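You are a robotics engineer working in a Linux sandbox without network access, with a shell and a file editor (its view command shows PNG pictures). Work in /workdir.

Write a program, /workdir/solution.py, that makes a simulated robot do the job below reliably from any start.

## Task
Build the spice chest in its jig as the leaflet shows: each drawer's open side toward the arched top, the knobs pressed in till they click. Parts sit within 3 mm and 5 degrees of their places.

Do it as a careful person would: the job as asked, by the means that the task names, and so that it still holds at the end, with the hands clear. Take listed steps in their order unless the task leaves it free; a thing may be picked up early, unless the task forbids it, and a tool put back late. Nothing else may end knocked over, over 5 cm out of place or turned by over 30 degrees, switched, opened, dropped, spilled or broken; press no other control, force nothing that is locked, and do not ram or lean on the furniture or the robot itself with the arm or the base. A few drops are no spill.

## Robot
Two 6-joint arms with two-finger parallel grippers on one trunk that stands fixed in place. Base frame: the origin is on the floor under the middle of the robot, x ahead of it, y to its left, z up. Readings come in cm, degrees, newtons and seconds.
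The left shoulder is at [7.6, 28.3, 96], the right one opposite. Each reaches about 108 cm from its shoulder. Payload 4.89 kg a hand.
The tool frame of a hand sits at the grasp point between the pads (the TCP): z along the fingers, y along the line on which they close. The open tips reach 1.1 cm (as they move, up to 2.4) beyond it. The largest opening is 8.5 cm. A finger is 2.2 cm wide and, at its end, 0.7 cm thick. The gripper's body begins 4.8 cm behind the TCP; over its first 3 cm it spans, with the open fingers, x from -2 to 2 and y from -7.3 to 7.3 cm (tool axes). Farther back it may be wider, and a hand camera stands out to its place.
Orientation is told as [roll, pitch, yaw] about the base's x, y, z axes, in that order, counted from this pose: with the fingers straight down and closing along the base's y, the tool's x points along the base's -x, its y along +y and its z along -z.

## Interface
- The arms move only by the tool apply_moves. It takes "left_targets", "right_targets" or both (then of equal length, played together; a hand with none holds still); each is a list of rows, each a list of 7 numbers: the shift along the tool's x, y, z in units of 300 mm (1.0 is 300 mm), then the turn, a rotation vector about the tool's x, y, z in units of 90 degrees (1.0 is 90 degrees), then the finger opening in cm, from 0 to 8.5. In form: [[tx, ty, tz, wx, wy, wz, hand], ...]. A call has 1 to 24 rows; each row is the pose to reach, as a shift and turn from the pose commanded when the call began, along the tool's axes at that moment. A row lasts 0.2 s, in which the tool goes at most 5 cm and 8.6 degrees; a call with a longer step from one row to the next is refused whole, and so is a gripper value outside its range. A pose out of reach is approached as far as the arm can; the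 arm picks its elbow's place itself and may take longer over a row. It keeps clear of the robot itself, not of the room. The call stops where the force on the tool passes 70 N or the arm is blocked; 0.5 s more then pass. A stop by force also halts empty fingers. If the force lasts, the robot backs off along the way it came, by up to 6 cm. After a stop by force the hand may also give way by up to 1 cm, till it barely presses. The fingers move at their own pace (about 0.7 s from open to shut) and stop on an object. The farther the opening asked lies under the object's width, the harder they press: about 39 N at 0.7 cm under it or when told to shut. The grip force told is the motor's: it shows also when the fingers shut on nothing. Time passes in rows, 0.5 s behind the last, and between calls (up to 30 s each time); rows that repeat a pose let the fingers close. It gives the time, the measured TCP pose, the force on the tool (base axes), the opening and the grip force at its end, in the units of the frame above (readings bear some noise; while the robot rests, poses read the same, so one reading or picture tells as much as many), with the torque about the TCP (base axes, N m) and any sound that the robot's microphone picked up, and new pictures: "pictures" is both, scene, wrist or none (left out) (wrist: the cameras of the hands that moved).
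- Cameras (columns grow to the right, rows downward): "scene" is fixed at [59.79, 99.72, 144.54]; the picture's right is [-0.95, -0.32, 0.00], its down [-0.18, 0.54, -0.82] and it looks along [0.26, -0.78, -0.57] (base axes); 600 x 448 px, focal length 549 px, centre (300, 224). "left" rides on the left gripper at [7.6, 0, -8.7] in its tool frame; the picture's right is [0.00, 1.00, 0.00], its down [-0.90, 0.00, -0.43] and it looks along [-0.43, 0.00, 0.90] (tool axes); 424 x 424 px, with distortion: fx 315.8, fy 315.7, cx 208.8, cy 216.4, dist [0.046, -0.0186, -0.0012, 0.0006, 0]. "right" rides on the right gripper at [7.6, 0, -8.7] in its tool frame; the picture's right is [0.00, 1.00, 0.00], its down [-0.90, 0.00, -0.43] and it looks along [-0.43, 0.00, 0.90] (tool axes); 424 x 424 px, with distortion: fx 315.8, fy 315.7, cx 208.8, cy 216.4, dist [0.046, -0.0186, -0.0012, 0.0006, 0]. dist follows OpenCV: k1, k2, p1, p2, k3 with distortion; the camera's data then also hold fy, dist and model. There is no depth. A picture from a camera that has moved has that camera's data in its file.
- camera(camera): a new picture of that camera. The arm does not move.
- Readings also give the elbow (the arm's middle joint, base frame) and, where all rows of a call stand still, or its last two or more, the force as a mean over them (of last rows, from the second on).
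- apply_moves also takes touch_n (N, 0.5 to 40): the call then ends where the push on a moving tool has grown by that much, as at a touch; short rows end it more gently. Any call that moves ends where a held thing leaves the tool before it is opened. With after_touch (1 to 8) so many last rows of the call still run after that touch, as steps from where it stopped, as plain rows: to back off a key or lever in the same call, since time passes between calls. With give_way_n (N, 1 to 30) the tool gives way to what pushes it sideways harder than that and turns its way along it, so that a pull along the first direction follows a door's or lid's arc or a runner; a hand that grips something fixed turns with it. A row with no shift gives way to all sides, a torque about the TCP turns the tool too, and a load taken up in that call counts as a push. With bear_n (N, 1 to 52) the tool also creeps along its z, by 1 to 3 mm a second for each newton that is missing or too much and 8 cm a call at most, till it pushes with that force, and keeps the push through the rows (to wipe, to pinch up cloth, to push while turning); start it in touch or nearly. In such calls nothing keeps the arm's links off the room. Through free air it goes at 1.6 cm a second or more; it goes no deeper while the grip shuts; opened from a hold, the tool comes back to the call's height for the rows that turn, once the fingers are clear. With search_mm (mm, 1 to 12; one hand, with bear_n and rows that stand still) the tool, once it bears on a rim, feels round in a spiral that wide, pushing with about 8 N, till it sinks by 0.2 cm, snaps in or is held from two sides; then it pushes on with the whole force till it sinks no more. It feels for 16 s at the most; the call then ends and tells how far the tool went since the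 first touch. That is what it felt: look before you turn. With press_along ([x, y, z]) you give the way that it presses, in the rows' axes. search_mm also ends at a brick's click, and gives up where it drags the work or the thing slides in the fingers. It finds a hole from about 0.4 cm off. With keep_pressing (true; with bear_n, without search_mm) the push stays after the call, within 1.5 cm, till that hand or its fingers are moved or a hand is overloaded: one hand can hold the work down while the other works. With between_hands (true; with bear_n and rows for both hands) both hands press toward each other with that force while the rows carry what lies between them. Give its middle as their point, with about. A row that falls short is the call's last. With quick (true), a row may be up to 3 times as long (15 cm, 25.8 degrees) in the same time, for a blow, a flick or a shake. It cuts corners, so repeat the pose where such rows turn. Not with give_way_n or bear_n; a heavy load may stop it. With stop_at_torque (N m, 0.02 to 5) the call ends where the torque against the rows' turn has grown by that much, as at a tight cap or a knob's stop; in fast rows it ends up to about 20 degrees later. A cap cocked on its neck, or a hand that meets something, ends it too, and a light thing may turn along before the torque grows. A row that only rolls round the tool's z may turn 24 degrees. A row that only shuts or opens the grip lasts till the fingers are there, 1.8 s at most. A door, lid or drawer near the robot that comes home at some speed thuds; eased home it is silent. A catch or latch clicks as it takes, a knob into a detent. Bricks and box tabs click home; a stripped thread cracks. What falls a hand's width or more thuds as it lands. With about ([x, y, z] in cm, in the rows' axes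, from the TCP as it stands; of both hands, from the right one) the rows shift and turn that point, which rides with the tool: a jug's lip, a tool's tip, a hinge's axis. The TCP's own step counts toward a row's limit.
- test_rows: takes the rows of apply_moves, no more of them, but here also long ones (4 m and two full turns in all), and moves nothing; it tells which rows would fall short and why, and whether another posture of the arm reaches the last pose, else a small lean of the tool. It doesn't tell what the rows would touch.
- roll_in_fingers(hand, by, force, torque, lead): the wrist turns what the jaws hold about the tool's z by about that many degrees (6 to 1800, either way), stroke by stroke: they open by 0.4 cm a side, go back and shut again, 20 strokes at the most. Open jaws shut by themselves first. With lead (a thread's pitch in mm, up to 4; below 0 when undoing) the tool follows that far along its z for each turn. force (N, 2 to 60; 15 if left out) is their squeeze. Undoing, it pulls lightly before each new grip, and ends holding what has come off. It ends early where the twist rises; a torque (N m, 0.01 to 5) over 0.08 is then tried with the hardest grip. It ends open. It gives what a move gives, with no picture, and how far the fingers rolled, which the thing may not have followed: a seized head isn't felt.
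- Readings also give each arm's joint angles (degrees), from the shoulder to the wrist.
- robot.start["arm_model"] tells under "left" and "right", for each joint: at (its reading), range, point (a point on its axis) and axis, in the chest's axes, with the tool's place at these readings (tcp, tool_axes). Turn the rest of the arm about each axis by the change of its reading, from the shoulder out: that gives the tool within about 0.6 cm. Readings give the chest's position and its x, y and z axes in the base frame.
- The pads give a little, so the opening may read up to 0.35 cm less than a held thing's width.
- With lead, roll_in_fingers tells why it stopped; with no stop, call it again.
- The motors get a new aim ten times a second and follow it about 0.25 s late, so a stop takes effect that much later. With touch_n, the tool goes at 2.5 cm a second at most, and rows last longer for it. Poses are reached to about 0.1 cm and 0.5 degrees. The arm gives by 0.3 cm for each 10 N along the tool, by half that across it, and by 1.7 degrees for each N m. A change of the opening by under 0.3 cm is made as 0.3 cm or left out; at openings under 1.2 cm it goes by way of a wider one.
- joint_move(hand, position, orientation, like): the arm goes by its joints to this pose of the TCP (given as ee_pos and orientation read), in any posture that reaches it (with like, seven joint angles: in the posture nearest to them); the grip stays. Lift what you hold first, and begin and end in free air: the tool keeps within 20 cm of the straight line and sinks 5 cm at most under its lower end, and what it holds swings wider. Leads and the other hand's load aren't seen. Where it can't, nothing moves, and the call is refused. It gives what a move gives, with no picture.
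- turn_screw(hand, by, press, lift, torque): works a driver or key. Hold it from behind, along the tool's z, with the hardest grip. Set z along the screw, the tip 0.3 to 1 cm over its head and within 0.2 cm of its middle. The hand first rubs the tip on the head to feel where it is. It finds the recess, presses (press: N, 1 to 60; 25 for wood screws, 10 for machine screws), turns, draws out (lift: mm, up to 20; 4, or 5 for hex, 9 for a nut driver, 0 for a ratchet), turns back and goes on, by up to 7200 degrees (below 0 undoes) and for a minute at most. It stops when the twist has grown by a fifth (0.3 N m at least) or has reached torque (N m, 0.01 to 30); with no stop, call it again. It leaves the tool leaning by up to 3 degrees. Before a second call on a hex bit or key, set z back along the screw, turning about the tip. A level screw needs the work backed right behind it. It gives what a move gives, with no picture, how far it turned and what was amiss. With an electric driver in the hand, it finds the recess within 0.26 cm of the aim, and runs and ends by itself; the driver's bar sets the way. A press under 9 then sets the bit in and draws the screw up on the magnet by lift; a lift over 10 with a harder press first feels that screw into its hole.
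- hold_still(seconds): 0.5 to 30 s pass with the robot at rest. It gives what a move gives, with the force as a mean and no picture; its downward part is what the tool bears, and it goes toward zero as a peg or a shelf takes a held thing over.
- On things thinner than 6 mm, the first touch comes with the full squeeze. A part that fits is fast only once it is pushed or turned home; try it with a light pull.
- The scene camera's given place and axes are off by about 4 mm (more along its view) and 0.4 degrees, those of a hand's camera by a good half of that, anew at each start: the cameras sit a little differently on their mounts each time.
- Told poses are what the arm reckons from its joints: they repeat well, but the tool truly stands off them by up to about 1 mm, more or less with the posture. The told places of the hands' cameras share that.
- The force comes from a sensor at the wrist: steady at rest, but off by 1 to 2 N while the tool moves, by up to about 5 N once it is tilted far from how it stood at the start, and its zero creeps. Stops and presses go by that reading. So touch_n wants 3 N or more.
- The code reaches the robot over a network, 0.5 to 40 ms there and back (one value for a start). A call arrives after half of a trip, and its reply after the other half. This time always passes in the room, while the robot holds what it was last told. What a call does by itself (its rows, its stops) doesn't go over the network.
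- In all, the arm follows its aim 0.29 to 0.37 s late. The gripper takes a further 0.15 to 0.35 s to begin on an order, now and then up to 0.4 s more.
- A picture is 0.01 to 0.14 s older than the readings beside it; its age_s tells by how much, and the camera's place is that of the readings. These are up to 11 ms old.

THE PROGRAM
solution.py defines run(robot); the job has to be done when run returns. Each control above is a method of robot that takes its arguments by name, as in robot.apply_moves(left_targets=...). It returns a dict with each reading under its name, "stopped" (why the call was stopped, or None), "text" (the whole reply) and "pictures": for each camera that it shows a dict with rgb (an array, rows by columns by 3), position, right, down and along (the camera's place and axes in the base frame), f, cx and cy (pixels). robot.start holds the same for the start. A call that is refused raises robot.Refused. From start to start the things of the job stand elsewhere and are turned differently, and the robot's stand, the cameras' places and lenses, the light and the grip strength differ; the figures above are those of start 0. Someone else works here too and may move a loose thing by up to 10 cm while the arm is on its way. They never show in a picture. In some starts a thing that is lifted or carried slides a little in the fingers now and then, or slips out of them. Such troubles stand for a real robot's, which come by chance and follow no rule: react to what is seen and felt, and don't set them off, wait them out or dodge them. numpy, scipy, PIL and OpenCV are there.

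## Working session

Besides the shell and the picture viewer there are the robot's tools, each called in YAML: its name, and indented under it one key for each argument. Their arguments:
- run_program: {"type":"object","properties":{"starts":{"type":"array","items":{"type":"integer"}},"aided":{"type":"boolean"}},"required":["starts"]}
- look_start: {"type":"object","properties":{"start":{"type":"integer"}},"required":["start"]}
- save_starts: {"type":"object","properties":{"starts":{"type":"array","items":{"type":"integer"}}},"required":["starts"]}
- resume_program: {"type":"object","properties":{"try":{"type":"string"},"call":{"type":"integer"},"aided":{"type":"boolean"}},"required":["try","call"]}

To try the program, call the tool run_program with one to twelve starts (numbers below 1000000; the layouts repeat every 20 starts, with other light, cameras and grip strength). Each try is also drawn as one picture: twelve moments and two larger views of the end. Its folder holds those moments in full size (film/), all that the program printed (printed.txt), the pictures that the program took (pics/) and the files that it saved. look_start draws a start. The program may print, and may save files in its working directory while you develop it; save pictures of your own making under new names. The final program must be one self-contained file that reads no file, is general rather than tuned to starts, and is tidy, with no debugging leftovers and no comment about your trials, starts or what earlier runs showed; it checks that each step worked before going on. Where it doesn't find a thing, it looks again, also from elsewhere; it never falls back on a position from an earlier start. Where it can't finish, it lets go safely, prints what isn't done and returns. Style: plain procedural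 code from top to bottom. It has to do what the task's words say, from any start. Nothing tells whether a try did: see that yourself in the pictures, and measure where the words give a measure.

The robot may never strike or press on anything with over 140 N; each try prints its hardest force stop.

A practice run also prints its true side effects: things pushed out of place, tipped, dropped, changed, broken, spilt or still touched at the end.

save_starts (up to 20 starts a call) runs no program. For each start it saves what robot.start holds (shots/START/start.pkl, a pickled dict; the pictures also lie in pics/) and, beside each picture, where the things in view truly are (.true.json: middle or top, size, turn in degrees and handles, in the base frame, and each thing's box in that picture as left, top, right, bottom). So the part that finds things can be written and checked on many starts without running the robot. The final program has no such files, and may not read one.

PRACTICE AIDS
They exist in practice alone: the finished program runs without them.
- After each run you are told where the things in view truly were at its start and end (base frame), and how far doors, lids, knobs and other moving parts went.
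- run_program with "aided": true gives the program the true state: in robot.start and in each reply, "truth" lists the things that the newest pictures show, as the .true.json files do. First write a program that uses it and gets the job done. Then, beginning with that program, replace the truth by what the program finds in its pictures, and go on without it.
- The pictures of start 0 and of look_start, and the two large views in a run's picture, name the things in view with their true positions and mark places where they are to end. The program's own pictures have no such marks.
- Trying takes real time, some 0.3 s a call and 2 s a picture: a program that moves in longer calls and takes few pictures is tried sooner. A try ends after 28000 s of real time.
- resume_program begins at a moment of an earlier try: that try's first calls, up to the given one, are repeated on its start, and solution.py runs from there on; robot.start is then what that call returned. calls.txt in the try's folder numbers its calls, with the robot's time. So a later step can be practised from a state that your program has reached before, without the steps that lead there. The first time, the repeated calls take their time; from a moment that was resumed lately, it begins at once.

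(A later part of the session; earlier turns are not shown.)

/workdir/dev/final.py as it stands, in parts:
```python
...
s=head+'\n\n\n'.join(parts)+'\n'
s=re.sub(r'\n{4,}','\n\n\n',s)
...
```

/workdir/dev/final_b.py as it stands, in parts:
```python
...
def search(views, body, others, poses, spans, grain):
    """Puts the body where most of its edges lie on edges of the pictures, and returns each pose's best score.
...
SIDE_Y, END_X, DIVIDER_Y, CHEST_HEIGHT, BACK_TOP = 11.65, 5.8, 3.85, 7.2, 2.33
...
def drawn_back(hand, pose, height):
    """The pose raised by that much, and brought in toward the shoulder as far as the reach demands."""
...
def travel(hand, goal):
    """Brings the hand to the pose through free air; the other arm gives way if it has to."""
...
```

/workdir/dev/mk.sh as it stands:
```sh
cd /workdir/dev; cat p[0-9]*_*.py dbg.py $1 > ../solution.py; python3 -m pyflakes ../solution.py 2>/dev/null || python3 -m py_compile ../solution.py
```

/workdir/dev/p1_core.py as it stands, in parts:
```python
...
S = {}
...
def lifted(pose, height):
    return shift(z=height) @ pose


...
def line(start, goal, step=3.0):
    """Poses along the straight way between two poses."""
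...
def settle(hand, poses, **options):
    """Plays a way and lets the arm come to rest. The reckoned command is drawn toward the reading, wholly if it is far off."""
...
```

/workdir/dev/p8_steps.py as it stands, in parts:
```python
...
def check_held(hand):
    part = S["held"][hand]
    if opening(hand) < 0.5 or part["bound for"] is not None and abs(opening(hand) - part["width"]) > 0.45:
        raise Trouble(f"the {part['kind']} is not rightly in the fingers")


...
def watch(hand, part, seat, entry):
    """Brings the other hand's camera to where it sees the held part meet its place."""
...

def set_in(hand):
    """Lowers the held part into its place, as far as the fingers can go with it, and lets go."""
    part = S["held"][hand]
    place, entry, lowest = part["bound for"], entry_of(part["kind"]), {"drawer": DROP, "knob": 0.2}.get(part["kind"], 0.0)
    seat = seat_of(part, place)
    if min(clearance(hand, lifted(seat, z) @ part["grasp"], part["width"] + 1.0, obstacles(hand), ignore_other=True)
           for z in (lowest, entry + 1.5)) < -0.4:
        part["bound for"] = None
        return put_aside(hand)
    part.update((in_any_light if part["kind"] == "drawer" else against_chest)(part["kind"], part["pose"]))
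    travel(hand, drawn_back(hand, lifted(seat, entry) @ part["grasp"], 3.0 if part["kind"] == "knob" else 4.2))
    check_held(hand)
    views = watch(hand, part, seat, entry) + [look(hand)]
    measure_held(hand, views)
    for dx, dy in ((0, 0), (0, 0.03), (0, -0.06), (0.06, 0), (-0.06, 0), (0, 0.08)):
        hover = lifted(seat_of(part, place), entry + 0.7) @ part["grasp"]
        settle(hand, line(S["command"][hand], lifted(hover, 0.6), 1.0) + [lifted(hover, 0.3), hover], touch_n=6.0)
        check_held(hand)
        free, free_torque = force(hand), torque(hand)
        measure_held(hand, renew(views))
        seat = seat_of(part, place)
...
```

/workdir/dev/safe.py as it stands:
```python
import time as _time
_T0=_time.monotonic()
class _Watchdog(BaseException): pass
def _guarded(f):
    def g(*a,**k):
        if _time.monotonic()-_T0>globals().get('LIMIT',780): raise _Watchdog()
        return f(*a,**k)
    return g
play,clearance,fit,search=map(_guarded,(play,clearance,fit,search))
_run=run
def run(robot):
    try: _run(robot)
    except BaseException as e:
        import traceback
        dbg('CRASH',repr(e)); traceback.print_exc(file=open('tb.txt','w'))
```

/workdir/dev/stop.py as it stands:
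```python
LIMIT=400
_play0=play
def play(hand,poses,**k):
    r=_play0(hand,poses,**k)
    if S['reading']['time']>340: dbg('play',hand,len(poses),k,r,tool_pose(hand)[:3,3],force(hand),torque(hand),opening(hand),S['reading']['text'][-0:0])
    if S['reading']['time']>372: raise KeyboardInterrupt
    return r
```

```bash
cd /workdir/runs; python3 - <<'E'
import glob,re,collections
cnt=collections.Counter(); rows=[]
for f in sorted(glob.glob('0[2-5]*_start*/log.txt')):
    kind=None; first=False
    for l in open(f):
        m=re.search(r'before pick (\w+)',l)
        if m: kind=m.group(1); first=True; cnt[kind]+=1
        m=re.search(r' held ([\d.]+) ([\d.]+) \[([^\]]*)\] \[([^\]]*)\]',l)
        if m and first and kind in('side','end','shelf','divider'):
            first=False
            t=list(map(float,m.group(3).split())); r=list(map(float,m.group(4).split()))
            if abs(t[2])>0.4 or abs(r[1])>3: rows.append((f.split('/')[0],kind,m.group(1),t,r))
        if kind in('side','end','shelf','divider') and ('LOST' in l or 'slipped' in l): rows.append((f.split('/')[0],kind,l.strip()[:120]))
print(cnt)
for r in rows: print(*r)
E
```

```text
Counter({'knob': 615, 'drawer': 596, 'end': 240, 'side': 238, 'divider': 198, 'shelf': 114})
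022_start43 side 100s p18 LOST side 0.00 [82.37 30.01 87.35] [82.37 30.01 88.85]
022_start44 end 0.77 [0.17, 0.11, -0.63] [-0.03, 1.42, 0.02]
024_start42 side 0.88 [0.01, 0.14, -3.17] [0.13, -0.24, -0.12]
024_start42 side 0.82 [-0.12, -0.06, -0.5] [-0.12, -1.39, -0.09]
024_start48 shelf 0.73 [-0.1, 0.06, -0.47] [0.1, -0.07, 0.11]
025_start61 side 0.88 [-0.16, -0.07, -0.54] [-0.12, -0.8, -0.04]
025_start61 end 200s p34 TROUBLE a part slipped out of the fingers None
025_start61 end 202s p34 LOST end 0.00 [97.74 43.   91.56] [98.23 41.27 92.56]
025_start62 side 119s p18 TROUBLE a part slipped out of the fingers stopped in row 20 (left hand): the held thing left the tool; the comm
025_start62 side 121s p18 LOST side 0.00 [85.15 12.52 91.98] [85.15 12.51 93.48]
025_start63 end 257s p41 TROUBLE a part slipped out of the fingers None
025_start63 end 259s p41 LOST end 0.00 [79.15  1.01 93.91] [79.15  1.01 94.91]
025_start65 end 0.97 [0.01, 0.04, -1.4] [-0.01, 1.5, -0.09]
025_start65 divider 358s p65 TROUBLE a part slipped out of the fingers None
025_start65 divider 360s p65 LOST divider 0.00 [86.32 25.63 92.75] [88.73 24.11 94.25]
025_start66 shelf 285s p50 TROUBLE a part slipped out of the fingers None
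025_start66 shelf 287s p50 LOST shelf 0.00 [90.05 41.64 90.98] [90.05 41.65 92.48]
025_start67 side 112s p18 TROUBLE a part slipped out of the fingers None
025_start67 side 114s p18 LOST side 0.00 [81.98 32.67 92.53] [81.98 32.66 94.03]
025_start68 end 194s p32 TROUBLE a part slipped out of the fingers None
025_start68 end 196s p32 LOST end 0.00 [92.6  22.22 93.46] [92.6  22.22 94.46]
025_start71 end 260s p43 TROUBLE a part slipped out of the fingers None
025_start71 end 262s p43 LOST end 0.00 [79.17 -4.03 90.75] [79.13 -3.96 91.71]
025_start75 side 114s p18 TROUBLE a part slipped out of the fingers None
025_start75 side 116s p18 LOST side 0.00 [85.02 17.5  86.91] [85.03 17.5  88.41]
025_start78 end 250s p43 TROUBLE a part slipped out of the fingers None
025_start78 end 252s p43 LOST end 0.00 [86.26 24.47 94.  ] [86.26 24.46 95.  ]
029_start62 end 260s p43 TROUBLE a part slipped out of the fingers None
029_start62 end 262s p43 LOST end 0.00 [79.63  2.19 93.94] [79.63  2.19 94.94]
029_start63 end 262s p43 TROUBLE a part slipped out of the fingers None
029_start63 end 264s p43 LOST end 0.00 [79.12  1.06 93.92] [79.12  1.06 94.92]
029_start67 side 110s p18 TROUBLE a part slipped out of the fingers None
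029_start67 side 112s p18 LOST side 0.00 [82.01 32.62 92.52] [82.01 32.62 94.02]
029_start68 side 109s p18 TROUBLE a part slipped out of the fingers stopped in row 14 (left hand): the held thing left the tool; the comm
029_start68 side 111s p18 LOST side 0.00 [85.08 22.65 88.47] [85.08 22.65 89.97]
029_start75 side 112s p18 TROUBLE a part slipped out of the fingers None
029_start75 side 114s p18 LOST side 0.00 [85.02 17.42 86.91] [85.02 17.42 88.41]
029_start78 end 248s p43 TROUBLE a part slipped out of the fingers None
029_start78 end 251s p43 LOST end 0.00 [84.76 21.02 94.  ] [84.77 21.02 95.  ]
030_start95 shelf 0.87 [-0.07, 0.01, -0.55] [0.05, 0.12, -0.16]
030_start95 divider 379s p68 TROUBLE a part slipped out of the fingers stopped in row 10 (left hand): the held thing left the tool; the comm
030_start95 divider 381s p68 LOST divider 0.00 [72.83 35.94 90.66] [73.69 33.23 92.17]
031_start80 shelf 306s p50 TROUBLE a part slipped out of the fingers None
031_start80 shelf 308s p50 LOST shelf 0.00 [85.23 15.94 93.35] [85.23 15.93 94.85]
031_start81 end 257s p41 TROUBLE a part slipped out of the fingers None
031_start81 end 259s p41 LOST end 0.00 [79.28  5.94 93.84] [79.28  5.94 94.84]
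031_start81 shelf 575s p64 TROUBLE a part slipped out of the fingers stopped in row 7 (left hand): the held thing left the tool; the comma
031_start81 shelf 576s p64 LOST shelf 0.00 [95.33 40.18 85.98] [95.33 40.18 87.48]
031_start81 shelf 0.84 [0.0, -0.08, -0.6] [0.07, 0.32, -0.22]
031_start82 divider 541s p80 TROUBLE a part slipped out of the fingers None
031_start82 divider 543s p80 LOST divider 0.00 [76.93 37.7  91.06] [78.24 35.17 92.56]
031_start84 divider 346s p59 TROUBLE a part slipped out of the fingers None
031_start84 divider 348s p59 LOST divider 0.00 [82.09  9.75 93.43] [84.95  9.75 94.92]
031_start85 side 0.88 [0.0, -0.0, -0.73] [-0.02, -0.36, 0.21]
031_start85 end 239s p41 TROUBLE a part slipped out of the fingers None
031_start85 end 241s p41 LOST end 0.00 [85.18 43.6  91.49] [85.18 43.6  92.49]
031_start85 shelf 348s p54 TROUBLE a part slipped out of the fingers stopped in row 10 (left hand): the held thing left the tool; the comm
031_start85 shelf 350s p54 LOST shelf 0.00 [88.96 44.84 89.55] [88.95 44.84 91.05]
031_start86 end 256s p43 TROUBLE a part slipped out of the fingers None
031_start86 end 258s p43 LOST end 0.00 [85.95 30.93 93.92] [85.96 30.93 94.92]
031_start87 side 122s p18 TROUBLE a part slipped out of the fingers None
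031_start87 side 124s p18 LOST side 0.00 [85.19 17.58 88.18] [85.19 17.58 89.68]
031_start88 side 158s p25 TROUBLE a part slipped out of the fingers stopped in row 19 (left hand): the held thing left the tool; the comm
031_start88 side 160s p25 LOST side 0.00 [84.9  -0.69 86.83] [84.9  -0.7  88.33]
031_start88 divider 439s p69 TROUBLE a part slipped out of the fingers None
031_start88 divider 441s p69 LOST divider 0.00 [79.51 26.62 93.47] [82.34 26.99 94.97]
031_start88 divider 484s p73 TROUBLE a part slipped out of the fingers stopped in row 5 (left hand): the held thing left the tool; the comma
031_start88 divider 485s p73 LOST divider 0.00 [73.31 28.34 78.35] [72.87 31.65 76.46]
031_start89 side 149s p25 TROUBLE a part slipped out of the fingers stopped in row 9 (left hand): the held thing left the tool; the comma
031_start89 side 150s p25 LOST side 0.00 [77.29 41.33 89.18] [77.29 41.34 90.68]
031_start89 side 0.84 [-0.13, 0.0, -0.72] [-0.07, -0.59, -0.0]
031_start89 end 258s p36 TROUBLE a part slipped out of the fingers None
031_start89 end 260s p36 LOST end 0.00 [90.81 33.57 93.97] [90.51 31.78 94.95]
031_start89 end 0.95 [0.43, 0.13, -3.0] [-0.08, 0.19, -0.01]
031_start93 end 0.86 [-0.0, 0.11, -0.55] [-0.04, -0.16, -0.01]
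031_start93 divider 398s p70 TROUBLE a part slipped out of the fingers None
031_start93 divider 400s p70 LOST divider 0.00 [82.83 23.04 92.51] [84.89 25.01 94.01]
032_start200 end 270s p47 TROUBLE a part slipped out of the fingers stopped in row 6 (left hand): the held thing left the tool; the comma
032_start200 end 272s p47 LOST end 0.00 [90.63 49.43 93.95] [90.63 49.43 94.95]
032_start201 divider 0.87 [-0.77, 0.01, -2.8] [-0.14, -17.46, 0.07]
032_start204 end 0.93 [0.15, 0.0, -0.43] [-0.1, 0.6, -0.22]
032_start207 end 0.94 [-0.03, -0.03, -1.2] [0.14, 0.12, -0.18]
032_start211 side 0.82 [0.07, 0.04, -3.54] [-0.19, 7.67, -0.26]
036_start215 divider 0.89 [0.32, -0.03, -0.27] [-0.13, 4.31, -0.09]
036_start215 divider 0.82 [-0.06, -0.02, -0.15] [-0.1, -3.57, 0.01]
036_start216 end 0.97 [0.02, -0.01, -0.49] [0.05, 1.54, 0.08]
036_start216 divider 0.92 [-0.16, 0.02, -0.21] [-0.03, -3.76, 0.04]
036_start217 side 0.90 [-0.33, 0.05, -1.29] [-0.05, -0.18, -0.01]
036_start217 divider 0.89 [-0.17, -0.09, -0.35] [-0.05, -4.65, 0.02]
037_start221 side 0.70 [-0.03, -0.06, -2.64] [-0.09, -0.54, 0.3]
037_start221 end 0.79 [-0.02, -0.08, -0.7] [-0.07, -0.27, 0.06]
037_start221 divider 0.85 [0.4, 0.0, -0.3] [-0.06, 4.52, -0.02]
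037_start223 side 0.87 [0.02, -0.05, -0.77] [-0.21, -1.81, 0.02]
037_start225 side 156s p25 TROUBLE a part slipped out of the fingers stopped in row 18 (left hand): the held thing left the tool; the comm
037_start225 side 158s p25 LOST side 0.00 [84.92 -5.   94.71] [84.93 -5.   96.21]
037_start225 end 0.96 [-0.28, -0.04, -0.71] [-0.11, -2.67, -0.14]
037_start225 shelf 467s p61 TROUBLE a part slipped out of the fingers stopped in row 7 (left hand): the held thing left the tool; the comma
037_start225 shelf 469s p61 LOST shelf 0.00 [88.64 40.63 93.46] [88.64 40.62 94.96]
037_start226 divider 0.88 [0.28, -0.06, -0.26] [-0.05, 4.21, -0.14]
037_start227 end 192s p32 TROUBLE a part slipped out of the fingers stopped in row 8 (left hand): the held thing left the tool; the comma
037_start227 end 194s p32 LOST end 0.00 [98.17 35.7  87.73] [98.14 35.7  88.03]
039_start243 side 0.71 [0.32, 0.02, -3.54] [-0.08, 0.18, 0.48]
039_start243 divider 0.88 [-0.67, 0.06, -3.34] [0.0, -12.11, -0.12]
041_start227 end 260s p4 TROUBLE a part slipped out of the fingers stopped in row 23 (left hand): the held thing left the tool; the comma
041_start227 end 261s p4 LOST end 0.00 [91.05 17.95 96.62] [89.14 17.33 97.07]
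042_start40 side 113s p18 TROUBLE a part slipped out of the fingers None
042_start40 side 115s p18 LOST side 0.00 [85.   28.47 94.61] [85.   28.47 96.11]
042_start40 end 364s p51 TROUBLE a part slipped out of the fingers None
042_start40 end 366s p51 LOST end 0.00 [79.01 16.05 93.97] [79.01 16.05 94.97]
042_start40 shelf 472s p68 TROUBLE a part slipped out of the fingers None
042_start40 shelf 474s p68 LOST shelf 0.00 [84.94 15.94 88.69] [84.91 16.04 90.23]
042_start40 divider 570s p78 TROUBLE a part slipped out of the fingers None
042_start40 divider 572s p78 LOST divider 0.00 [87.78 19.85 93.49] [84.93 19.85 94.99]
042_start47 side 122s p22 TROUBLE a part slipped out of the fingers None
042_start47 end 230s p42 TROUBLE a part slipped out of the fingers None
042_start47 end 232s p42 LOST end 0.00 [90.84  5.88 89.93] [90.75  5.97 90.27]
042_start47 shelf 352s p61 TROUBLE a part slipped out of the fingers None
042_start47 shelf 354s p61 LOST shelf 0.00 [93.84 31.98 93.41] [93.85 31.98 94.91]
042_start47 shelf 419s p65 TROUBLE a part slipped out of the fingers None
042_start47 shelf 421s p65 LOST shelf 0.00 [85.01  5.97 93.4 ] [85.01  5.97 94.9 ]
042_start50 side 167s p29 TROUBLE a part slipped out of the fingers None
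042_start50 end 216s p38 TROUBLE a part slipped out of the fingers None
042_start50 end 218s p38 LOST end 0.00 [97.2  54.09 92.19] [97.17 54.08 92.49]
042_start50 shelf 495s p68 TROUBLE a part slipped out of the fingers None
042_start50 shelf 497s p68 LOST shelf 0.00 [85.1  16.04 88.88] [85.16 16.06 90.39]
042_start50 divider 608s p83 TROUBLE a part slipped out of the fingers None
042_start50 divider 610s p83 LOST divider 0.00 [76.61 47.14 90.98] [76.08 49.94 92.48]
042_start62 side 152s p25 TROUBLE a part slipped out of the fingers None
042_start62 side 154s p25 LOST side 0.00 [74.59 33.27 91.75] [74.59 33.27 93.25]
042_start62 end 260s p38 TROUBLE a part slipped out of the fingers None
042_start62 end 262s p38 LOST end 0.00 [90.8   0.9  91.18] [90.76  0.94 91.52]
042_start62 end 338s p48 TROUBLE a part slipped out of the fingers None
042_start62 end 340s p48 LOST end 0.00 [79.19  0.93 89.66] [79.2   0.92 90.71]
042_start62 shelf 442s p61 TROUBLE a part slipped out of the fingers None
042_start62 shelf 444s p61 LOST shelf 0.00 [88.41 40.37 91.03] [88.42 40.37 92.53]
042_start64 side 118s p20 TROUBLE a part slipped out of the fingers None
042_start64 end 204s p34 TROUBLE a part slipped out of the fingers None
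042_start64 end 206s p34 LOST end 0.00 [95.03 35.41 94.61] [95.02 35.41 94.91]
042_start64 end 379s p53 TROUBLE a part slipped out of the fingers None
042_start64 end 381s p53 LOST end 0.00 [79.28  5.91 90.65] [79.22  5.94 91.67]
042_start64 divider 498s p74 TROUBLE a part slipped out of the fingers None
042_start64 divider 500s p74 LOST divider 0.00 [87.84  9.72 87.94] [85.02  9.64 89.41]
042_start92 side 169s p29 TROUBLE a part slipped out of the fingers None
042_start92 end 266s p47 TROUBLE a part slipped out of the fingers None
042_start92 end 268s p47 LOST end 0.00 [91.11 43.16 91.45] [91.11 43.16 92.45]
042_start92 end 342s p55 TROUBLE a part slipped out of the fingers None
042_start92 end 344s p55 LOST end 0.00 [79.21 10.93 89.14] [79.25 10.97 90.15]
042_start92 divider 460s p70 TROUBLE a part slipped out of the fingers None
042_start92 divider 462s p70 LOST divider 0.00 [87.3  17.87 93.41] [85.04 16.14 94.91]
042_start92 divider 0.94 [0.22, 0.01, -0.11] [-0.15, 3.95, -0.1]
042_start93 side 117s p20 TROUBLE a part slipped out of the fingers None
042_start93 end 202s p34 TROUBLE a part slipped out of the fingers None
042_start93 end 204s p34 LOST end 0.00 [98.34 38.   92.05] [98.29 38.01 92.35]
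042_start93 shelf 353s p48 TROUBLE a part slipped out of the fingers None
042_start93 shelf 356s p48 LOST shelf 0.00 [95.84 38.32 90.97] [95.84 38.32 92.47]
042_start98 side 170s p29 TROUBLE a part slipped out of the fingers None
042_start98 side 172s p29 LOST side 0.00 [84.82 -0.74 88.2 ] [84.82 -0.75 89.7 ]
042_start98 end 272s p44 TROUBLE a part slipped out of the fingers None
042_start98 end 274s p44 LOST end 0.00 [90.81 10.83 90.36] [90.8  10.93 90.67]
042_start98 end 351s p52 TROUBLE a part slipped out of the fingers None
042_start98 end 353s p52 LOST end 0.00 [79.27 10.86 90.46] [79.31 10.91 91.46]
042_start98 divider 481s p73 TROUBLE a part slipped out of the fingers None
042_start98 divider 483s p73 LOST divider 0.00 [82.14 14.74 87.81] [85.05 14.72 89.39]
053_start321 divider 0.90 [-0.23, -0.09, -1.14] [-0.03, 0.03, -0.05]
```

```bash
cd /workdir/dev; mkdir -p old/c9; cp p*.py old/c9/; python3 - <<'E'
p='p8_steps.py'; s=open(p).read()
a='''    travel(hand, drawn_back(hand, lifted(seat, entry) @ part["grasp"], 3.0 if part["kind"] == "knob" else 4.2))
    check_held(hand)
    views = watch('''
b='''    bring_over(hand, drawn_back(hand, lifted(seat, entry) @ part["grasp"], 3.0 if part["kind"] == "knob" else 4.2))
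    check_held(hand)
    views = watch('''
assert a in s; s=s.replace(a,b)
a='''def set_in(hand):
'''
b='''def bring_over(hand, goal):
    """Carries the held part to over its place. A divider, held off its middle, may swing down and so goes high over the chest."""
    if S["held"][hand]["kind"] != "divider":
        return travel(hand, goal)
    level = S["back"]["pose"][2, 3] + CHEST_HEIGHT + 14.0
    for pose in (S["command"][hand], goal):
        travel(hand, drawn_back(hand, pose, max(level - pose[2, 3], 0.0)))
        check_held(hand)
    settle(hand, line(S["command"][hand], goal, 0.5), touch_n=6.0)


def set_in(hand):
'''
assert s.count(a)==1; s=s.replace(a,b)
open(p,'w').write(s)
E
grep -n "^def apart" -A8 p1_core.py; grep -n "CHEST_HEIGHT *=\|BACK_TOP *=\|CHEST_HEIGHT,.*=\|BACK_TOP,.*=" p*.py; echo "LIMIT=3000" > stop.py; sh mk.sh "stop.py safe.py"; cat sum.sh
```

```text
70:def apart(a, b):
71-    """Distance and angle between two poses."""
72-    return np.linalg.norm(a[:3, 3] - b[:3, 3]), np.linalg.norm(rotvec(inverse(a) @ b))
73-
74-
75-def lifted(pose, height):
76-    return shift(z=height) @ pose
77-
78-
p4_parts.py:11:SIDE_Y, END_X, DIVIDER_Y, CHEST_HEIGHT, BACK_TOP = 11.65, 5.8, 3.85, 7.2, 2.33
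for d in /workdir/runs/$1_start*; do n=$(basename $d); echo "== $n: $(grep -c CHECKPOINT $d/log.txt) steps $(tail -1 $d/log.txt | cut -c1-70) $(grep -c 'probe [1-9]' $d/log.txt) reprobes $(grep -c ' press ' $d/log.txt) presses $(grep -c 'plan rough' $d/log.txt) rough $(grep -c 'via \[' $d/log.txt) via"; sh /workdir/dev/lg.sh $n | grep "TROUBLE\|DROPPED\|probe [3-9]\|EVENT\|seek" | grep -v "EVENT snap" | sed 's/stopped in row.*//; s/ None$//' | cut -c1-130 | head -${2:-8}; done
```

run_program:
  starts: [323,324,325,326,327,328,329,330,331,332,333,341]

```text
start 323: the program ran to its end; ended at 1616 s after 764 calls; force stops 0; side effects: none; picture: runs/054_start323/film.png
truly, at the start (base frame, cm): divider middle [71.1, 26.7, 78.4], turned -74.0 degrees; side board middle [74.8, 27.8, 78.7], turned -74.0 degrees; divider middle [78.6, 28.9, 78.4], turned 106.0 degrees; side board middle [82.3, 30.0, 78.7], turned 106.0 degrees; end board middle [86.1, 31.1, 78.4], turned -74.0 degrees; notched shelf board middle [89.8, 32.1, 78.4], turned -74.0 degrees; end board middle [93.6, 33.2, 78.4], turned 106.0 degrees; spice drawer middle [68.0, -42.8, 77.6], turned 46.0 degrees; spice drawer middle [89.4, -20.0, 77.6], turned 82.0 degrees; spice drawer middle [69.6, -8.8, 77.6], turned 19.0 degrees; spice drawer middle [89.7, -48.3, 77.6], turned 86.0 degrees; spice drawer middle [108.7, -26.0, 77.6], turned -122.0 degrees; spice drawer middle [81.9, -47.3, 77.6], turned 85.0 degrees; turned knob middle [92.8, -38.0, 75.0], turned 140.0 degrees; turned knob middle [62.3, -23.7, 75.6], turned 34.0 degrees; turned knob middle [89.5, -32.5, 75.0], turned 149.0 degrees
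truly, at the end (base frame, cm): divider middle [85.1, -2.9, 79.9], turned 0.0 degrees; side board middle [85.1, -10.7, 79.5], turned 0.0 degrees; divider middle [85.1, 4.7, 79.9], turned 180.0 degrees; side board middle [85.0, 12.6, 79.5], turned -180.0 degrees; end board middle [79.2, 0.9, 79.9], turned -90.0 degrees; notched shelf board middle [85.1, 0.9, 79.9], turned -90.0 degrees; end board middle [90.9, 0.9, 79.9], turned 90.0 degrees; spice drawer middle [88.0, -6.7, 79.9], turned -90.0 degrees; spice drawer middle [82.3, -6.8, 79.9], turned -90.0 degrees; spice drawer middle [87.9, 0.9, 79.9], turned -90.0 degrees; spice drawer middle [82.2, 0.9, 79.9], turned -90.0 degrees; spice drawer middle [87.9, 8.5, 79.9], turned -90.0 degrees; spice drawer middle [82.2, 8.5, 79.9], turned -90.0 degrees; turned knob middle [82.2, 8.5, 84.2], turned -104.0 degrees; turned knob middle [82.3, -6.8, 84.2], turned 36.0 degrees; turned knob middle [87.9, 8.5, 84.2], turned -115.0 degrees
The spice chest is built.

start 324: the program ran to its end; ended at 2379 s after 777 calls; force stops 0; side effects: none; picture: runs/054_start324/film.png
truly, at the start (base frame, cm): divider middle [73.8, 38.9, 78.4], turned -95.0 degrees; side board middle [77.6, 38.5, 78.7], turned -95.0 degrees; divider middle [81.5, 38.2, 78.4], turned 85.0 degrees; side board middle [85.4, 37.8, 78.7], turned 85.0 degrees; end board middle [89.3, 37.5, 78.4], turned -95.0 degrees; notched shelf board middle [93.2, 37.1, 78.4], turned -95.0 degrees; end board middle [97.1, 36.8, 78.4], turned 85.0 degrees; spice drawer middle [85.6, -19.2, 77.6], turned 122.0 degrees; spice drawer middle [107.5, -33.1, 77.6], turned -119.0 degrees; spice drawer middle [89.3, -29.2, 77.6], turned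 -140.0 degrees; spice drawer middle [98.9, -22.0, 77.6], turned 177.0 degrees; spice drawer middle [74.6, -38.3, 77.6], turned -142.0 degrees; spice drawer middle [94.9, -42.3, 77.6], turned 55.0 degrees; turned knob middle [96.9, -14.6, 75.0], turned 156.0 degrees; turned knob middle [85.8, -12.2, 74.8], turned 26.0 degrees; turned knob middle [79.8, -15.1, 74.8], turned -26.0 degrees
truly, at the end (base frame, cm): divider middle [85.0, 2.0, 79.9], turned 180.0 degrees; side board middle [85.0, 17.6, 79.5], turned -180.0 degrees; divider middle [85.0, 9.8, 79.9], turned 0.0 degrees; side board middle [85.1, -5.7, 79.5], turned 0.0 degrees; end board middle [79.2, 5.9, 79.9], turned -90.0 degrees; notched shelf board middle [85.0, 5.9, 79.9], turned -90.0 degrees; end board middle [90.9, 5.9, 79.9], turned 90.0 degrees; spice drawer middle [82.2, 5.9, 79.9], turned -90.0 degrees; spice drawer middle [82.2, 13.7, 79.9], turned -90.0 degrees; spice drawer middle [88.0, 5.8, 79.9], turned -90.0 degrees; spice drawer middle [82.2, -1.7, 79.9], turned -90.0 degrees; spice drawer middle [87.9, -1.8, 79.9], turned -90.0 degrees; spice drawer middle [87.9, 13.6, 79.9], turned -90.0 degrees; turned knob middle [87.9, 13.6, 84.2], turned -136.0 degrees; turned knob middle [87.9, -1.8, 84.2], turned 85.0 degrees; turned knob middle [82.2, 5.9, 84.2], turned 70.0 degrees
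The spice chest is not finished: the shelf cannot be taken as it lies.
Not in place: 1 of 1 (shelf).

start 325: the program ran to its end; ended at 1618 s after 713 calls; force stops 0; side effects: none; picture: runs/054_start325/film.png
truly, at the start (base frame, cm): divider middle [70.5, 38.7, 78.4], turned -72.0 degrees; side board middle [74.2, 39.9, 78.7], turned -72.0 degrees; divider middle [77.9, 41.1, 78.4], turned 108.0 degrees; side board middle [81.6, 42.3, 78.7], turned 108.0 degrees; end board middle [85.3, 43.6, 78.4], turned -72.0 degrees; notched shelf board middle [89.0, 44.8, 78.4], turned -72.0 degrees; end board middle [92.7, 46.0, 78.4], turned 108.0 degrees; spice drawer middle [91.8, -17.3, 77.6], turned -112.0 degrees; spice drawer middle [86.4, -27.2, 77.6], turned 112.0 degrees; spice drawer middle [87.2, -37.0, 77.6], turned -63.0 degrees; spice drawer middle [100.8, -9.1, 77.6], turned 89.0 degrees; spice drawer middle [97.6, -30.2, 77.6], turned -92.0 degrees; spice drawer middle [101.3, -42.9, 77.6], turned -170.0 degrees; turned knob middle [76.7, -42.4, 75.0], turned -27.0 degrees; turned knob middle [70.7, -15.1, 75.0], turned -139.0 degrees; turned knob middle [62.1, -9.0, 75.6], turned -11.0 degrees
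truly, at the end (base frame, cm): divider middle [85.0, 9.8, 79.9], turned 0.0 degrees; side board middle [85.0, -5.7, 79.5], turned 0.0 degrees; divider middle [85.0, 2.1, 79.9], turned 180.0 degrees; side board middle [85.0, 17.6, 79.5], turned -180.0 degrees; end board middle [79.2, 5.9, 79.9], turned -90.0 degrees; notched shelf board middle [85.0, 5.9, 79.9], turned -90.0 degrees; end board middle [90.8, 5.9, 79.9], turned 90.0 degrees; spice drawer middle [87.9, -1.7, 79.9], turned -90.0 degrees; spice drawer middle [82.2, -1.7, 79.9], turned -90.0 degrees; spice drawer middle [82.2, 5.9, 79.9], turned -90.0 degrees; spice drawer middle [87.9, 13.7, 79.9], turned -90.0 degrees; spice drawer middle [87.9, 6.0, 79.9], turned -90.0 degrees; spice drawer middle [82.2, 13.6, 79.9], turned -90.0 degrees; turned knob middle [82.2, -1.7, 84.2], turned -74.0 degrees; turned knob middle [87.9, 6.0, 84.2], turned -72.0 degrees; turned knob middle [82.2, 5.9, 84.2], turned 16.0 degrees
The spice chest is built.

start 326: the program ran to its end; ended at 1515 s after 653 calls; force stops 0; side effects: none; picture: runs/054_start326/film.png
truly, at the start (base frame, cm): divider middle [70.7, 43.1, 78.4], turned -94.0 degrees; side board middle [74.6, 42.8, 78.7], turned -94.0 degrees; divider middle [78.4, 42.5, 78.4], turned 86.0 degrees; side board middle [82.3, 42.2, 78.7], turned 86.0 degrees; end board middle [86.2, 41.9, 78.4], turned -94.0 degrees; notched shelf board middle [90.1, 41.6, 78.4], turned -94.0 degrees; end board middle [94.0, 41.3, 78.4], turned 86.0 degrees; spice drawer middle [70.3, -5.3, 77.6], turned -22.0 degrees; spice drawer middle [80.6, -46.1, 77.6], turned 64.0 degrees; spice drawer middle [84.9, -19.0, 77.6], turned -179.0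 degrees; spice drawer middle [97.4, -22.3, 77.6], turned -86.0 degrees; spice drawer middle [71.5, -41.1, 77.6], turned 94.0 degrees; spice drawer middle [103.0, -34.6, 77.6], turned 50.0 degrees; turned knob middle [73.9, -32.4, 75.0], turned -14.0 degrees; turned knob middle [87.4, -11.7, 74.8], turned -98.0 degrees; turned knob middle [66.5, -31.7, 75.0], turned 85.0 degrees
truly, at the end (base frame, cm): divider middle [85.1, 2.0, 79.9], turned -180.0 degrees; side board middle [85.0, 17.6, 79.5], turned -180.0 degrees; divider middle [85.0, 9.8, 79.9], turned 0.0 degrees; side board middle [85.0, -5.7, 79.5], turned 0.0 degrees; end board middle [79.2, 5.9, 79.9], turned -90.0 degrees; notched shelf board middle [85.0, 5.9, 79.9], turned -90.0 degrees; end board middle [90.8, 5.9, 79.9], turned 90.0 degrees; spice drawer middle [82.2, 13.6, 79.9], turned -90.0 degrees; spice drawer middle [82.2, 5.8, 79.9], turned -90.0 degrees; spice drawer middle [87.9, -1.8, 79.9], turned -90.0 degrees; spice drawer middle [87.9, 5.9, 79.9], turned -90.0 degrees; spice drawer middle [82.2, -1.8, 79.9], turned -90.0 degrees; spice drawer middle [87.9, 13.6, 79.9], turned -90.0 degrees; turned knob middle [82.2, 13.6, 84.2], turned -115.0 degrees; turned knob middle [87.9, 5.9, 84.2], turned 12.0 degrees; turned knob middle [82.2, -1.8, 84.2], turned -166.0 degrees
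The spice chest is built.

start 327: the program ran to its end; ended at 2062 s after 728 calls; force stops 0; side effects: none; picture: runs/054_start327/film.png
truly, at the start (base frame, cm): divider middle [75.9, 37.5, 78.4], turned -95.0 degrees; side board middle [79.8, 37.2, 78.7], turned -95.0 degrees; divider middle [83.7, 36.8, 78.4], turned 85.0 degrees; side board middle [87.6, 36.5, 78.7], turned 85.0 degrees; end board middle [91.5, 36.2, 78.4], turned -95.0 degrees; notched shelf board middle [95.4, 35.9, 78.4], turned -95.0 degrees; end board middle [99.3, 35.6, 78.4], turned 85.0 degrees; spice drawer middle [79.4, -12.9, 77.6], turned 178.0 degrees; spice drawer middle [78.1, -44.9, 77.6], turned 31.0 degrees; spice drawer middle [88.4, -25.3, 77.6], turned 52.0 degrees; spice drawer middle [96.8, -14.0, 77.6], turned -59.0 degrees; spice drawer middle [88.1, -34.8, 77.6], turned 154.0 degrees; spice drawer middle [106.8, -32.3, 77.6], turned -19.0 degrees; turned knob middle [66.3, -36.8, 75.0], turned 57.0 degrees; turned knob middle [68.2, -28.6, 75.0], turned 71.0 degrees; turned knob middle [62.4, -30.7, 75.0], turned 61.0 degrees
truly, at the end (base frame, cm): divider middle [85.0, 9.8, 79.9], turned -180.0 degrees; side board middle [85.0, 17.6, 79.5], turned -180.0 degrees; divider middle [85.0, 2.1, 79.9], turned 0.0 degrees; side board middle [85.0, -5.7, 79.5], turned 0.0 degrees; end board middle [79.2, 5.9, 79.9], turned -90.0 degrees; notched shelf board middle [85.0, 5.9, 79.9], turned -90.0 degrees; end board middle [90.8, 6.0, 79.9], turned 90.0 degrees; spice drawer middle [87.9, 13.7, 79.9], turned -90.0 degrees; spice drawer middle [82.1, -1.7, 79.9], turned -90.0 degrees; spice drawer middle [82.2, 13.7, 79.9], turned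 -90.0 degrees; spice drawer middle [87.9, -1.8, 79.9], turned -90.0 degrees; spice drawer middle [82.1, 5.9, 79.9], turned -90.0 degrees; spice drawer middle [87.8, 6.0, 79.9], turned -90.0 degrees; turned knob middle [82.2, 13.7, 84.2], turned -149.0 degrees; turned knob middle [84.6, -15.0, 75.0], turned 160.0 degrees; turned knob middle [87.8, 6.0, 84.2], turned -164.0 degrees
The spice chest is not finished: the shelf cannot be taken as it lies.
Not in place: 1 of 1 (shelf).
Not in place: 1 of 6 (knob).

start 328: the program ran to its end; ended at 2421 s after 448 calls; force stops 0; side effects: none; picture: runs/054_start328/film.png
truly, at the start (base frame, cm): divider middle [66.2, 37.4, 78.4], turned -67.0 degrees; side board middle [69.8, 38.9, 78.7], turned -67.0 degrees; divider middle [73.4, 40.4, 78.4], turned 113.0 degrees; side board middle [77.0, 41.9, 78.7], turned 113.0 degrees; end board middle [80.6, 43.4, 78.4], turned -67.0 degrees; notched shelf board middle [84.2, 44.9, 78.4], turned -67.0 degrees; end board middle [87.8, 46.4, 78.4], turned 113.0 degrees; spice drawer middle [79.5, -9.1, 77.6], turned 112.0 degrees; spice drawer middle [75.1, -41.4, 77.6], turned -41.0 degrees; spice drawer middle [96.6, -38.6, 77.6], turned 22.0 degrees; spice drawer middle [92.1, -17.4, 77.6], turned -160.0 degrees; spice drawer middle [104.7, -18.6, 77.6], turned 13.0 degrees; spice drawer middle [101.7, -28.8, 77.6], turned -130.0 degrees; turned knob middle [62.2, 8.5, 75.0], turned -116.0 degrees; turned knob middle [72.0, -18.5, 74.8], turned 69.0 degrees; turned knob middle [84.8, -39.3, 75.0], turned 126.0 degrees
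truly, at the end (base frame, cm): divider middle [70.4, 49.0, 78.4], turned -15.0 degrees; side board middle [71.4, 52.8, 78.7], turned -15.0 degrees; divider middle [72.3, 56.2, 78.4], turned 165.0 degrees; side board middle [84.8, 22.3, 79.6], turned -177.0 degrees; end board middle [84.1, 61.8, 79.1], turned 0.0 degrees; notched shelf board middle [75.6, 67.8, 78.4], turned -15.0 degrees; end board middle [91.9, 11.0, 80.4], turned 97.0 degrees; spice drawer middle [75.1, -41.4, 77.6], turned -41.0 degrees; spice drawer middle [96.6, -38.6, 77.6], turned 22.0 degrees; spice drawer middle [104.7, -18.6, 77.6], turned 13.0 degrees; spice drawer middle [101.7, -28.8, 77.6], turned -130.0 degrees; turned knob middle [62.2, 8.5, 75.0], turned -116.0 degrees; turned knob middle [72.0, -18.5, 74.8], turned 69.0 degrees; turned knob middle [84.8, -39.3, 75.0], turned 126.0 degrees; turned knob middle [68.7, 3.1, 75.0], turned 130.0 degrees; turned knob middle [65.3, -6.0, 74.8], turned -158.0 degrees

start 329: the program ran to its end; ended at 1405 s after 642 calls; force stops 0; side effects: none; picture: runs/054_start329/film.png
truly, at the start (base frame, cm): divider middle [65.9, 43.9, 78.4], turned -102.0 degrees; side board middle [69.7, 43.0, 78.7], turned -102.0 degrees; divider middle [73.5, 42.2, 78.4], turned 78.0 degrees; side board middle [77.3, 41.3, 78.7], turned 78.0 degrees; end board middle [81.1, 40.5, 78.4], turned -102.0 degrees; notched shelf board middle [84.9, 39.7, 78.4], turned -102.0 degrees; end board middle [88.7, 38.8, 78.4], turned 78.0 degrees; spice drawer middle [65.1, -5.2, 77.6], turned 179.0 degrees; spice drawer middle [105.6, -42.1, 77.6], turned 165.0 degrees; spice drawer middle [92.2, -25.9, 77.6], turned -175.0 degrees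; spice drawer middle [103.0, -26.6, 77.6], turned -73.0 degrees; spice drawer middle [76.9, -39.3, 77.6], turned -28.0 degrees; spice drawer middle [88.9, -43.7, 77.6], turned -147.0 degrees; turned knob middle [75.4, -26.2, 75.0], turned -27.0 degrees; turned knob middle [100.8, -17.5, 75.0], turned 142.0 degrees; turned knob middle [70.9, 6.3, 74.8], turned -29.0 degrees
truly, at the end (base frame, cm): divider middle [85.0, 9.7, 79.9], turned -180.0 degrees; side board middle [85.0, 17.6, 79.5], turned -180.0 degrees; divider middle [85.0, 2.1, 79.9], turned 0.0 degrees; side board middle [85.0, -5.7, 79.5], turned 0.0 degrees; end board middle [79.2, 5.9, 79.9], turned -90.0 degrees; notched shelf board middle [85.0, 5.9, 79.9], turned -90.0 degrees; end board middle [90.8, 5.9, 79.9], turned 90.0 degrees; spice drawer middle [87.9, 13.6, 79.9], turned -90.0 degrees; spice drawer middle [82.1, 13.5, 79.9], turned -90.0 degrees; spice drawer middle [82.1, 5.9, 79.9], turned -90.0 degrees; spice drawer middle [87.9, 5.9, 79.9], turned -90.0 degrees; spice drawer middle [82.2, -1.7, 79.9], turned -90.0 degrees; spice drawer middle [87.9, -1.7, 79.9], turned -90.0 degrees; turned knob middle [87.9, -1.7, 84.2], turned 160.0 degrees; turned knob middle [87.9, 13.6, 84.2], turned -134.0 degrees; turned knob middle [82.1, 5.9, 84.2], turned 48.0 degrees
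The spice chest is built.

start 330: the program ran to its end; ended at 1440 s after 637 calls; force stops 0; side effects: none; picture: runs/054_start330/film.png
truly, at the start (base frame, cm): divider middle [76.1, 49.7, 78.4], turned -79.0 degrees; side board middle [79.9, 50.5, 78.7], turned -79.0 degrees; divider middle [83.7, 51.2, 78.4], turned 101.0 degrees; side board middle [87.6, 51.9, 78.7], turned 101.0 degrees; end board middle [91.4, 52.7, 78.4], turned -79.0 degrees; notched shelf board middle [95.2, 53.4, 78.4], turned -79.0 degrees; end board middle [99.1, 54.2, 78.4], turned 101.0 degrees; spice drawer middle [69.3, -1.1, 77.6], turned -20.0 degrees; spice drawer middle [74.3, -27.4, 77.6], turned -133.0 degrees; spice drawer middle [81.4, -38.3, 77.6], turned -126.0 degrees; spice drawer middle [89.8, -9.5, 77.6], turned 154.0 degrees; spice drawer middle [87.7, -19.8, 77.6], turned -38.0 degrees; spice drawer middle [103.0, -21.0, 77.6], turned -56.0 degrees; turned knob middle [82.3, -9.2, 75.0], turned -174.0 degrees; turned knob middle [62.2, 12.4, 75.0], turned -161.0 degrees; turned knob middle [99.1, -30.0, 75.0], turned 1.0 degrees
truly, at the end (base frame, cm): divider middle [85.0, 19.8, 79.9], turned 0.0 degrees; side board middle [85.1, 4.3, 79.5], turned 0.0 degrees; divider middle [85.0, 12.1, 79.9], turned 180.0 degrees; side board middle [85.1, 27.6, 79.5], turned 180.0 degrees; end board middle [79.2, 16.0, 79.9], turned -90.0 degrees; notched shelf board middle [85.1, 16.0, 79.9], turned -90.0 degrees; end board middle [90.9, 15.9, 79.9], turned 90.0 degrees; spice drawer middle [88.0, 23.7, 79.9], turned -90.0 degrees; spice drawer middle [88.0, 16.0, 79.9], turned -90.0 degrees; spice drawer middle [82.2, 8.3, 79.9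], turned -90.0 degrees; spice drawer middle [82.2, 23.7, 79.9], turned -90.0 degrees; spice drawer middle [82.2, 15.9, 79.9], turned -90.0 degrees; spice drawer middle [87.9, 8.2, 79.9], turned -90.0 degrees; turned knob middle [88.0, 16.0, 84.2], turned -162.0 degrees; turned knob middle [82.2, 15.9, 84.2], turned 166.0 degrees; turned knob middle [82.2, 8.3, 84.2], turned -90.0 degrees
The spice chest is built.

start 331: the program ran to its end; ended at 1580 s after 680 calls; force stops 0; side effects: none; picture: runs/054_start331/film.png
truly, at the start (base frame, cm): divider middle [66.7, 17.6, 78.4], turned -62.0 degrees; side board middle [70.1, 19.5, 78.7], turned -62.0 degrees; divider middle [73.6, 21.3, 78.4], turned 118.0 degrees; side board middle [77.0, 23.1, 78.7], turned 118.0 degrees; end board middle [80.5, 24.9, 78.4], turned -62.0 degrees; notched shelf board middle [83.9, 26.8, 78.4], turned -62.0 degrees; end board middle [87.4, 28.6, 78.4], turned 118.0 degrees; spice drawer middle [96.1, -56.4, 77.6], turned -64.0 degrees; spice drawer middle [99.4, -36.0, 77.6], turned -95.0 degrees; spice drawer middle [83.0, -48.4, 77.6], turned -166.0 degrees; spice drawer middle [67.5, -3.9, 77.6], turned 39.0 degrees; spice drawer middle [87.2, -37.9, 77.6], turned -174.0 degrees; spice drawer middle [97.2, -46.9, 77.6], turned 84.0 degrees; turned knob middle [66.3, -26.1, 75.0], turned 126.0 degrees; turned knob middle [88.3, -22.6, 75.0], turned -34.0 degrees; turned knob middle [69.9, -46.1, 75.0], turned 165.0 degrees
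truly, at the end (base frame, cm): divider middle [85.0, -7.9, 79.9], turned 0.0 degrees; side board middle [85.0, -15.7, 79.5], turned 0.0 degrees; divider middle [85.0, -0.2, 79.9], turned 180.0 degrees; side board middle [85.1, 7.6, 79.5], turned -180.0 degrees; end board middle [79.2, -4.0, 79.9], turned -90.0 degrees; notched shelf board middle [85.0, -4.1, 79.9], turned -90.0 degrees; end board middle [90.8, -4.1, 79.9], turned 90.0 degrees; spice drawer middle [87.9, -4.1, 79.9], turned -90.0 degrees; spice drawer middle [87.9, 3.6, 79.9], turned -90.0 degrees; spice drawer middle [82.2, 3.7, 79.9], turned -90.0 degrees; spice drawer middle [82.2, -4.0, 79.9], turned -90.0 degrees; spice drawer middle [87.9, -11.7, 79.9], turned -90.0 degrees; spice drawer middle [82.2, -11.7, 79.9], turned -90.0 degrees; turned knob middle [82.2, 3.7, 84.2], turned -138.0 degrees; turned knob middle [87.9, 3.6, 84.2], turned 160.0 degrees; turned knob middle [87.9, -11.7, 84.2], turned -146.0 degrees
The spice chest is built.

start 332: the program ran to its end; ended at 1308 s after 589 calls; force stops 0; side effects: none; picture: runs/054_start332/film.png
truly, at the start (base frame, cm): divider middle [75.8, 39.9, 78.4], turned -78.0 degrees; side board middle [79.6, 40.7, 78.7], turned -78.0 degrees; divider middle [83.4, 41.6, 78.4], turned 102.0 degrees; side board middle [87.3, 42.4, 78.7], turned 102.0 degrees; end board middle [91.1, 43.2, 78.4], turned -78.0 degrees; notched shelf board middle [94.9, 44.1, 78.4], turned -78.0 degrees; end board middle [98.7, 44.9, 78.4], turned 102.0 degrees; spice drawer middle [89.8, -26.4, 77.6], turned -178.0 degrees; spice drawer middle [69.1, -3.0, 77.6], turned 85.0 degrees; spice drawer middle [110.4, -24.8, 77.6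], turned -154.0 degrees; spice drawer middle [67.3, 13.0, 77.6], turned 60.0 degrees; spice drawer middle [94.3, -12.9, 77.6], turned -40.0 degrees; spice drawer middle [71.5, -37.5, 77.6], turned -10.0 degrees; turned knob middle [71.3, 4.7, 75.0], turned 162.0 degrees; turned knob middle [82.8, -23.0, 75.0], turned 138.0 degrees; turned knob middle [65.1, -22.9, 75.0], turned -10.0 degrees
truly, at the end (base frame, cm): divider middle [85.0, 7.0, 79.9], turned 0.0 degrees; side board middle [85.0, -0.7, 79.5], turned 0.0 degrees; divider middle [85.0, 14.8, 79.9], turned -180.0 degrees; side board middle [85.0, 22.6, 79.5], turned -180.0 degrees; end board middle [79.2, 10.9, 79.9], turned -90.0 degrees; notched shelf board middle [85.0, 10.9, 79.9], turned -90.0 degrees; end board middle [90.8, 10.9, 79.9], turned 90.0 degrees; spice drawer middle [82.1, 10.9, 79.9], turned -90.0 degrees; spice drawer middle [87.9, 18.7, 79.9], turned -90.0 degrees; spice drawer middle [87.9, 11.0, 79.9], turned -90.0 degrees; spice drawer middle [82.2, 18.7, 79.9], turned -90.0 degrees; spice drawer middle [87.9, 3.2, 79.9], turned -90.0 degrees; spice drawer middle [82.1, 3.2, 79.9], turned -90.0 degrees; turned knob middle [87.9, 18.7, 84.2], turned -177.0 degrees; turned knob middle [87.9, 11.0, 84.2], turned 179.0 degrees; turned knob middle [82.2, 18.7, 84.2], turned 77.0 degrees
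The spice chest is built.

start 333: the program ran to its end; ended at 1198 s after 564 calls; force stops 0; side effects: none; picture: runs/054_start333/film.png
truly, at the start (base frame, cm): divider middle [77.1, 41.4, 78.4], turned -99.0 degrees; side board middle [80.9, 40.8, 78.7], turned -99.0 degrees; divider middle [84.8, 40.2, 78.4], turned 81.0 degrees; side board middle [88.6, 39.6, 78.7], turned 81.0 degrees; end board middle [92.5, 39.0, 78.4], turned -99.0 degrees; notched shelf board middle [96.3, 38.4, 78.4], turned -99.0 degrees; end board middle [100.2, 37.8, 78.4], turned 81.0 degrees; spice drawer middle [91.8, -20.6, 77.6], turned 155.0 degrees; spice drawer middle [95.7, -28.9, 77.6], turned 179.0 degrees; spice drawer middle [87.4, -33.0, 77.6], turned 91.0 degrees; spice drawer middle [104.9, -31.6, 77.6], turned -121.0 degrees; spice drawer middle [73.9, -42.7, 77.6], turned 64.0 degrees; spice drawer middle [88.0, -44.7, 77.6], turned -5.0 degrees; turned knob middle [68.0, 11.2, 75.0], turned -131.0 degrees; turned knob middle [62.7, -11.6, 75.6], turned -107.0 degrees; turned knob middle [99.2, -18.2, 75.0], turned 56.0 degrees
truly, at the end (base frame, cm): divider middle [85.1, 2.0, 79.9], turned -180.0 degrees; side board middle [85.0, 17.6, 79.5], turned -180.0 degrees; divider middle [85.1, 9.8, 79.9], turned 0.0 degrees; side board middle [85.1, -5.7, 79.5], turned 0.0 degrees; end board middle [79.2, 5.9, 79.9], turned -90.0 degrees; notched shelf board middle [85.1, 5.9, 79.9], turned -90.0 degrees; end board middle [90.9, 5.9, 79.9], turned 90.0 degrees; spice drawer middle [82.2, -1.8, 79.9], turned -90.0 degrees; spice drawer middle [82.2, 13.6, 79.9], turned -90.0 degrees; spice drawer middle [82.3, 5.9, 79.9],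 turned -90.0 degrees; spice drawer middle [88.0, 13.6, 79.9], turned -90.0 degrees; spice drawer middle [88.0, 5.8, 79.9], turned -90.0 degrees; spice drawer middle [88.0, -1.8, 79.9], turned -90.0 degrees; turned knob middle [88.0, 5.8, 84.2], turned 163.0 degrees; turned knob middle [82.2, 13.6, 84.2], turned -89.0 degrees; turned knob middle [88.0, -1.8, 84.2], turned -168.0 degrees
The spice chest is built.

start 341: the program ran to its end; ended at 1281 s after 593 calls; force stops 0; side effects: none; picture: runs/054_start341/film.png
truly, at the start (base frame, cm): divider middle [76.4, 34.7, 78.4], turned -74.0 degrees; side board middle [80.2, 35.8, 78.7], turned -74.0 degrees; divider middle [83.9, 36.9, 78.4], turned 106.0 degrees; side board middle [87.7, 38.0, 78.7], turned 106.0 degrees; end board middle [91.4, 39.1, 78.4], turned -74.0 degrees; notched shelf board middle [95.2, 40.2, 78.4], turned -74.0 degrees; end board middle [98.9, 41.3, 78.4], turned 106.0 degrees; spice drawer middle [79.6, -12.5, 77.6], turned -178.0 degrees; spice drawer middle [92.0, -14.9, 77.6], turned -163.0 degrees; spice drawer middle [107.3, -43.5, 77.6], turned -180.0 degrees; spice drawer middle [101.4, -26.1, 77.6], turned 177.0 degrees; spice drawer middle [70.5, -40.1, 77.6], turned -158.0 degrees; spice drawer middle [81.2, -47.3, 77.6], turned -173.0 degrees; turned knob middle [90.2, -26.8, 75.0], turned -62.0 degrees; turned knob middle [92.2, -22.9, 75.0], turned -2.0 degrees; turned knob middle [87.7, -37.2, 75.0], turned -95.0 degrees
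truly, at the end (base frame, cm): divider middle [85.0, 2.0, 79.9], turned 0.0 degrees; side board middle [85.0, -5.8, 79.5], turned 0.0 degrees; divider middle [84.9, 9.7, 79.9], turned -180.0 degrees; side board middle [85.0, 17.5, 79.5], turned -180.0 degrees; end board middle [79.2, 5.9, 79.9], turned -90.0 degrees; notched shelf board middle [85.0, 5.9, 79.9], turned -90.0 degrees; end board middle [90.8, 5.9, 79.9], turned 90.0 degrees; spice drawer middle [87.8, 13.6, 79.9], turned -90.0 degrees; spice drawer middle [82.2, -1.8, 79.9], turned -90.0 degrees; spice drawer middle [87.9, 5.9, 79.9], turned -90.0 degrees; spice drawer middle [82.1, 13.5, 79.9], turned -90.0 degrees; spice drawer middle [87.8, -1.8, 79.9], turned -90.0 degrees; spice drawer middle [82.1, 5.9, 79.9], turned -90.0 degrees; turned knob middle [87.8, -1.8, 84.2], turned -168.0 degrees; turned knob middle [87.8, 13.6, 84.2], turned -104.0 degrees; turned knob middle [82.1, 5.9, 84.2], turned 63.0 degrees
The spice chest is built.
```

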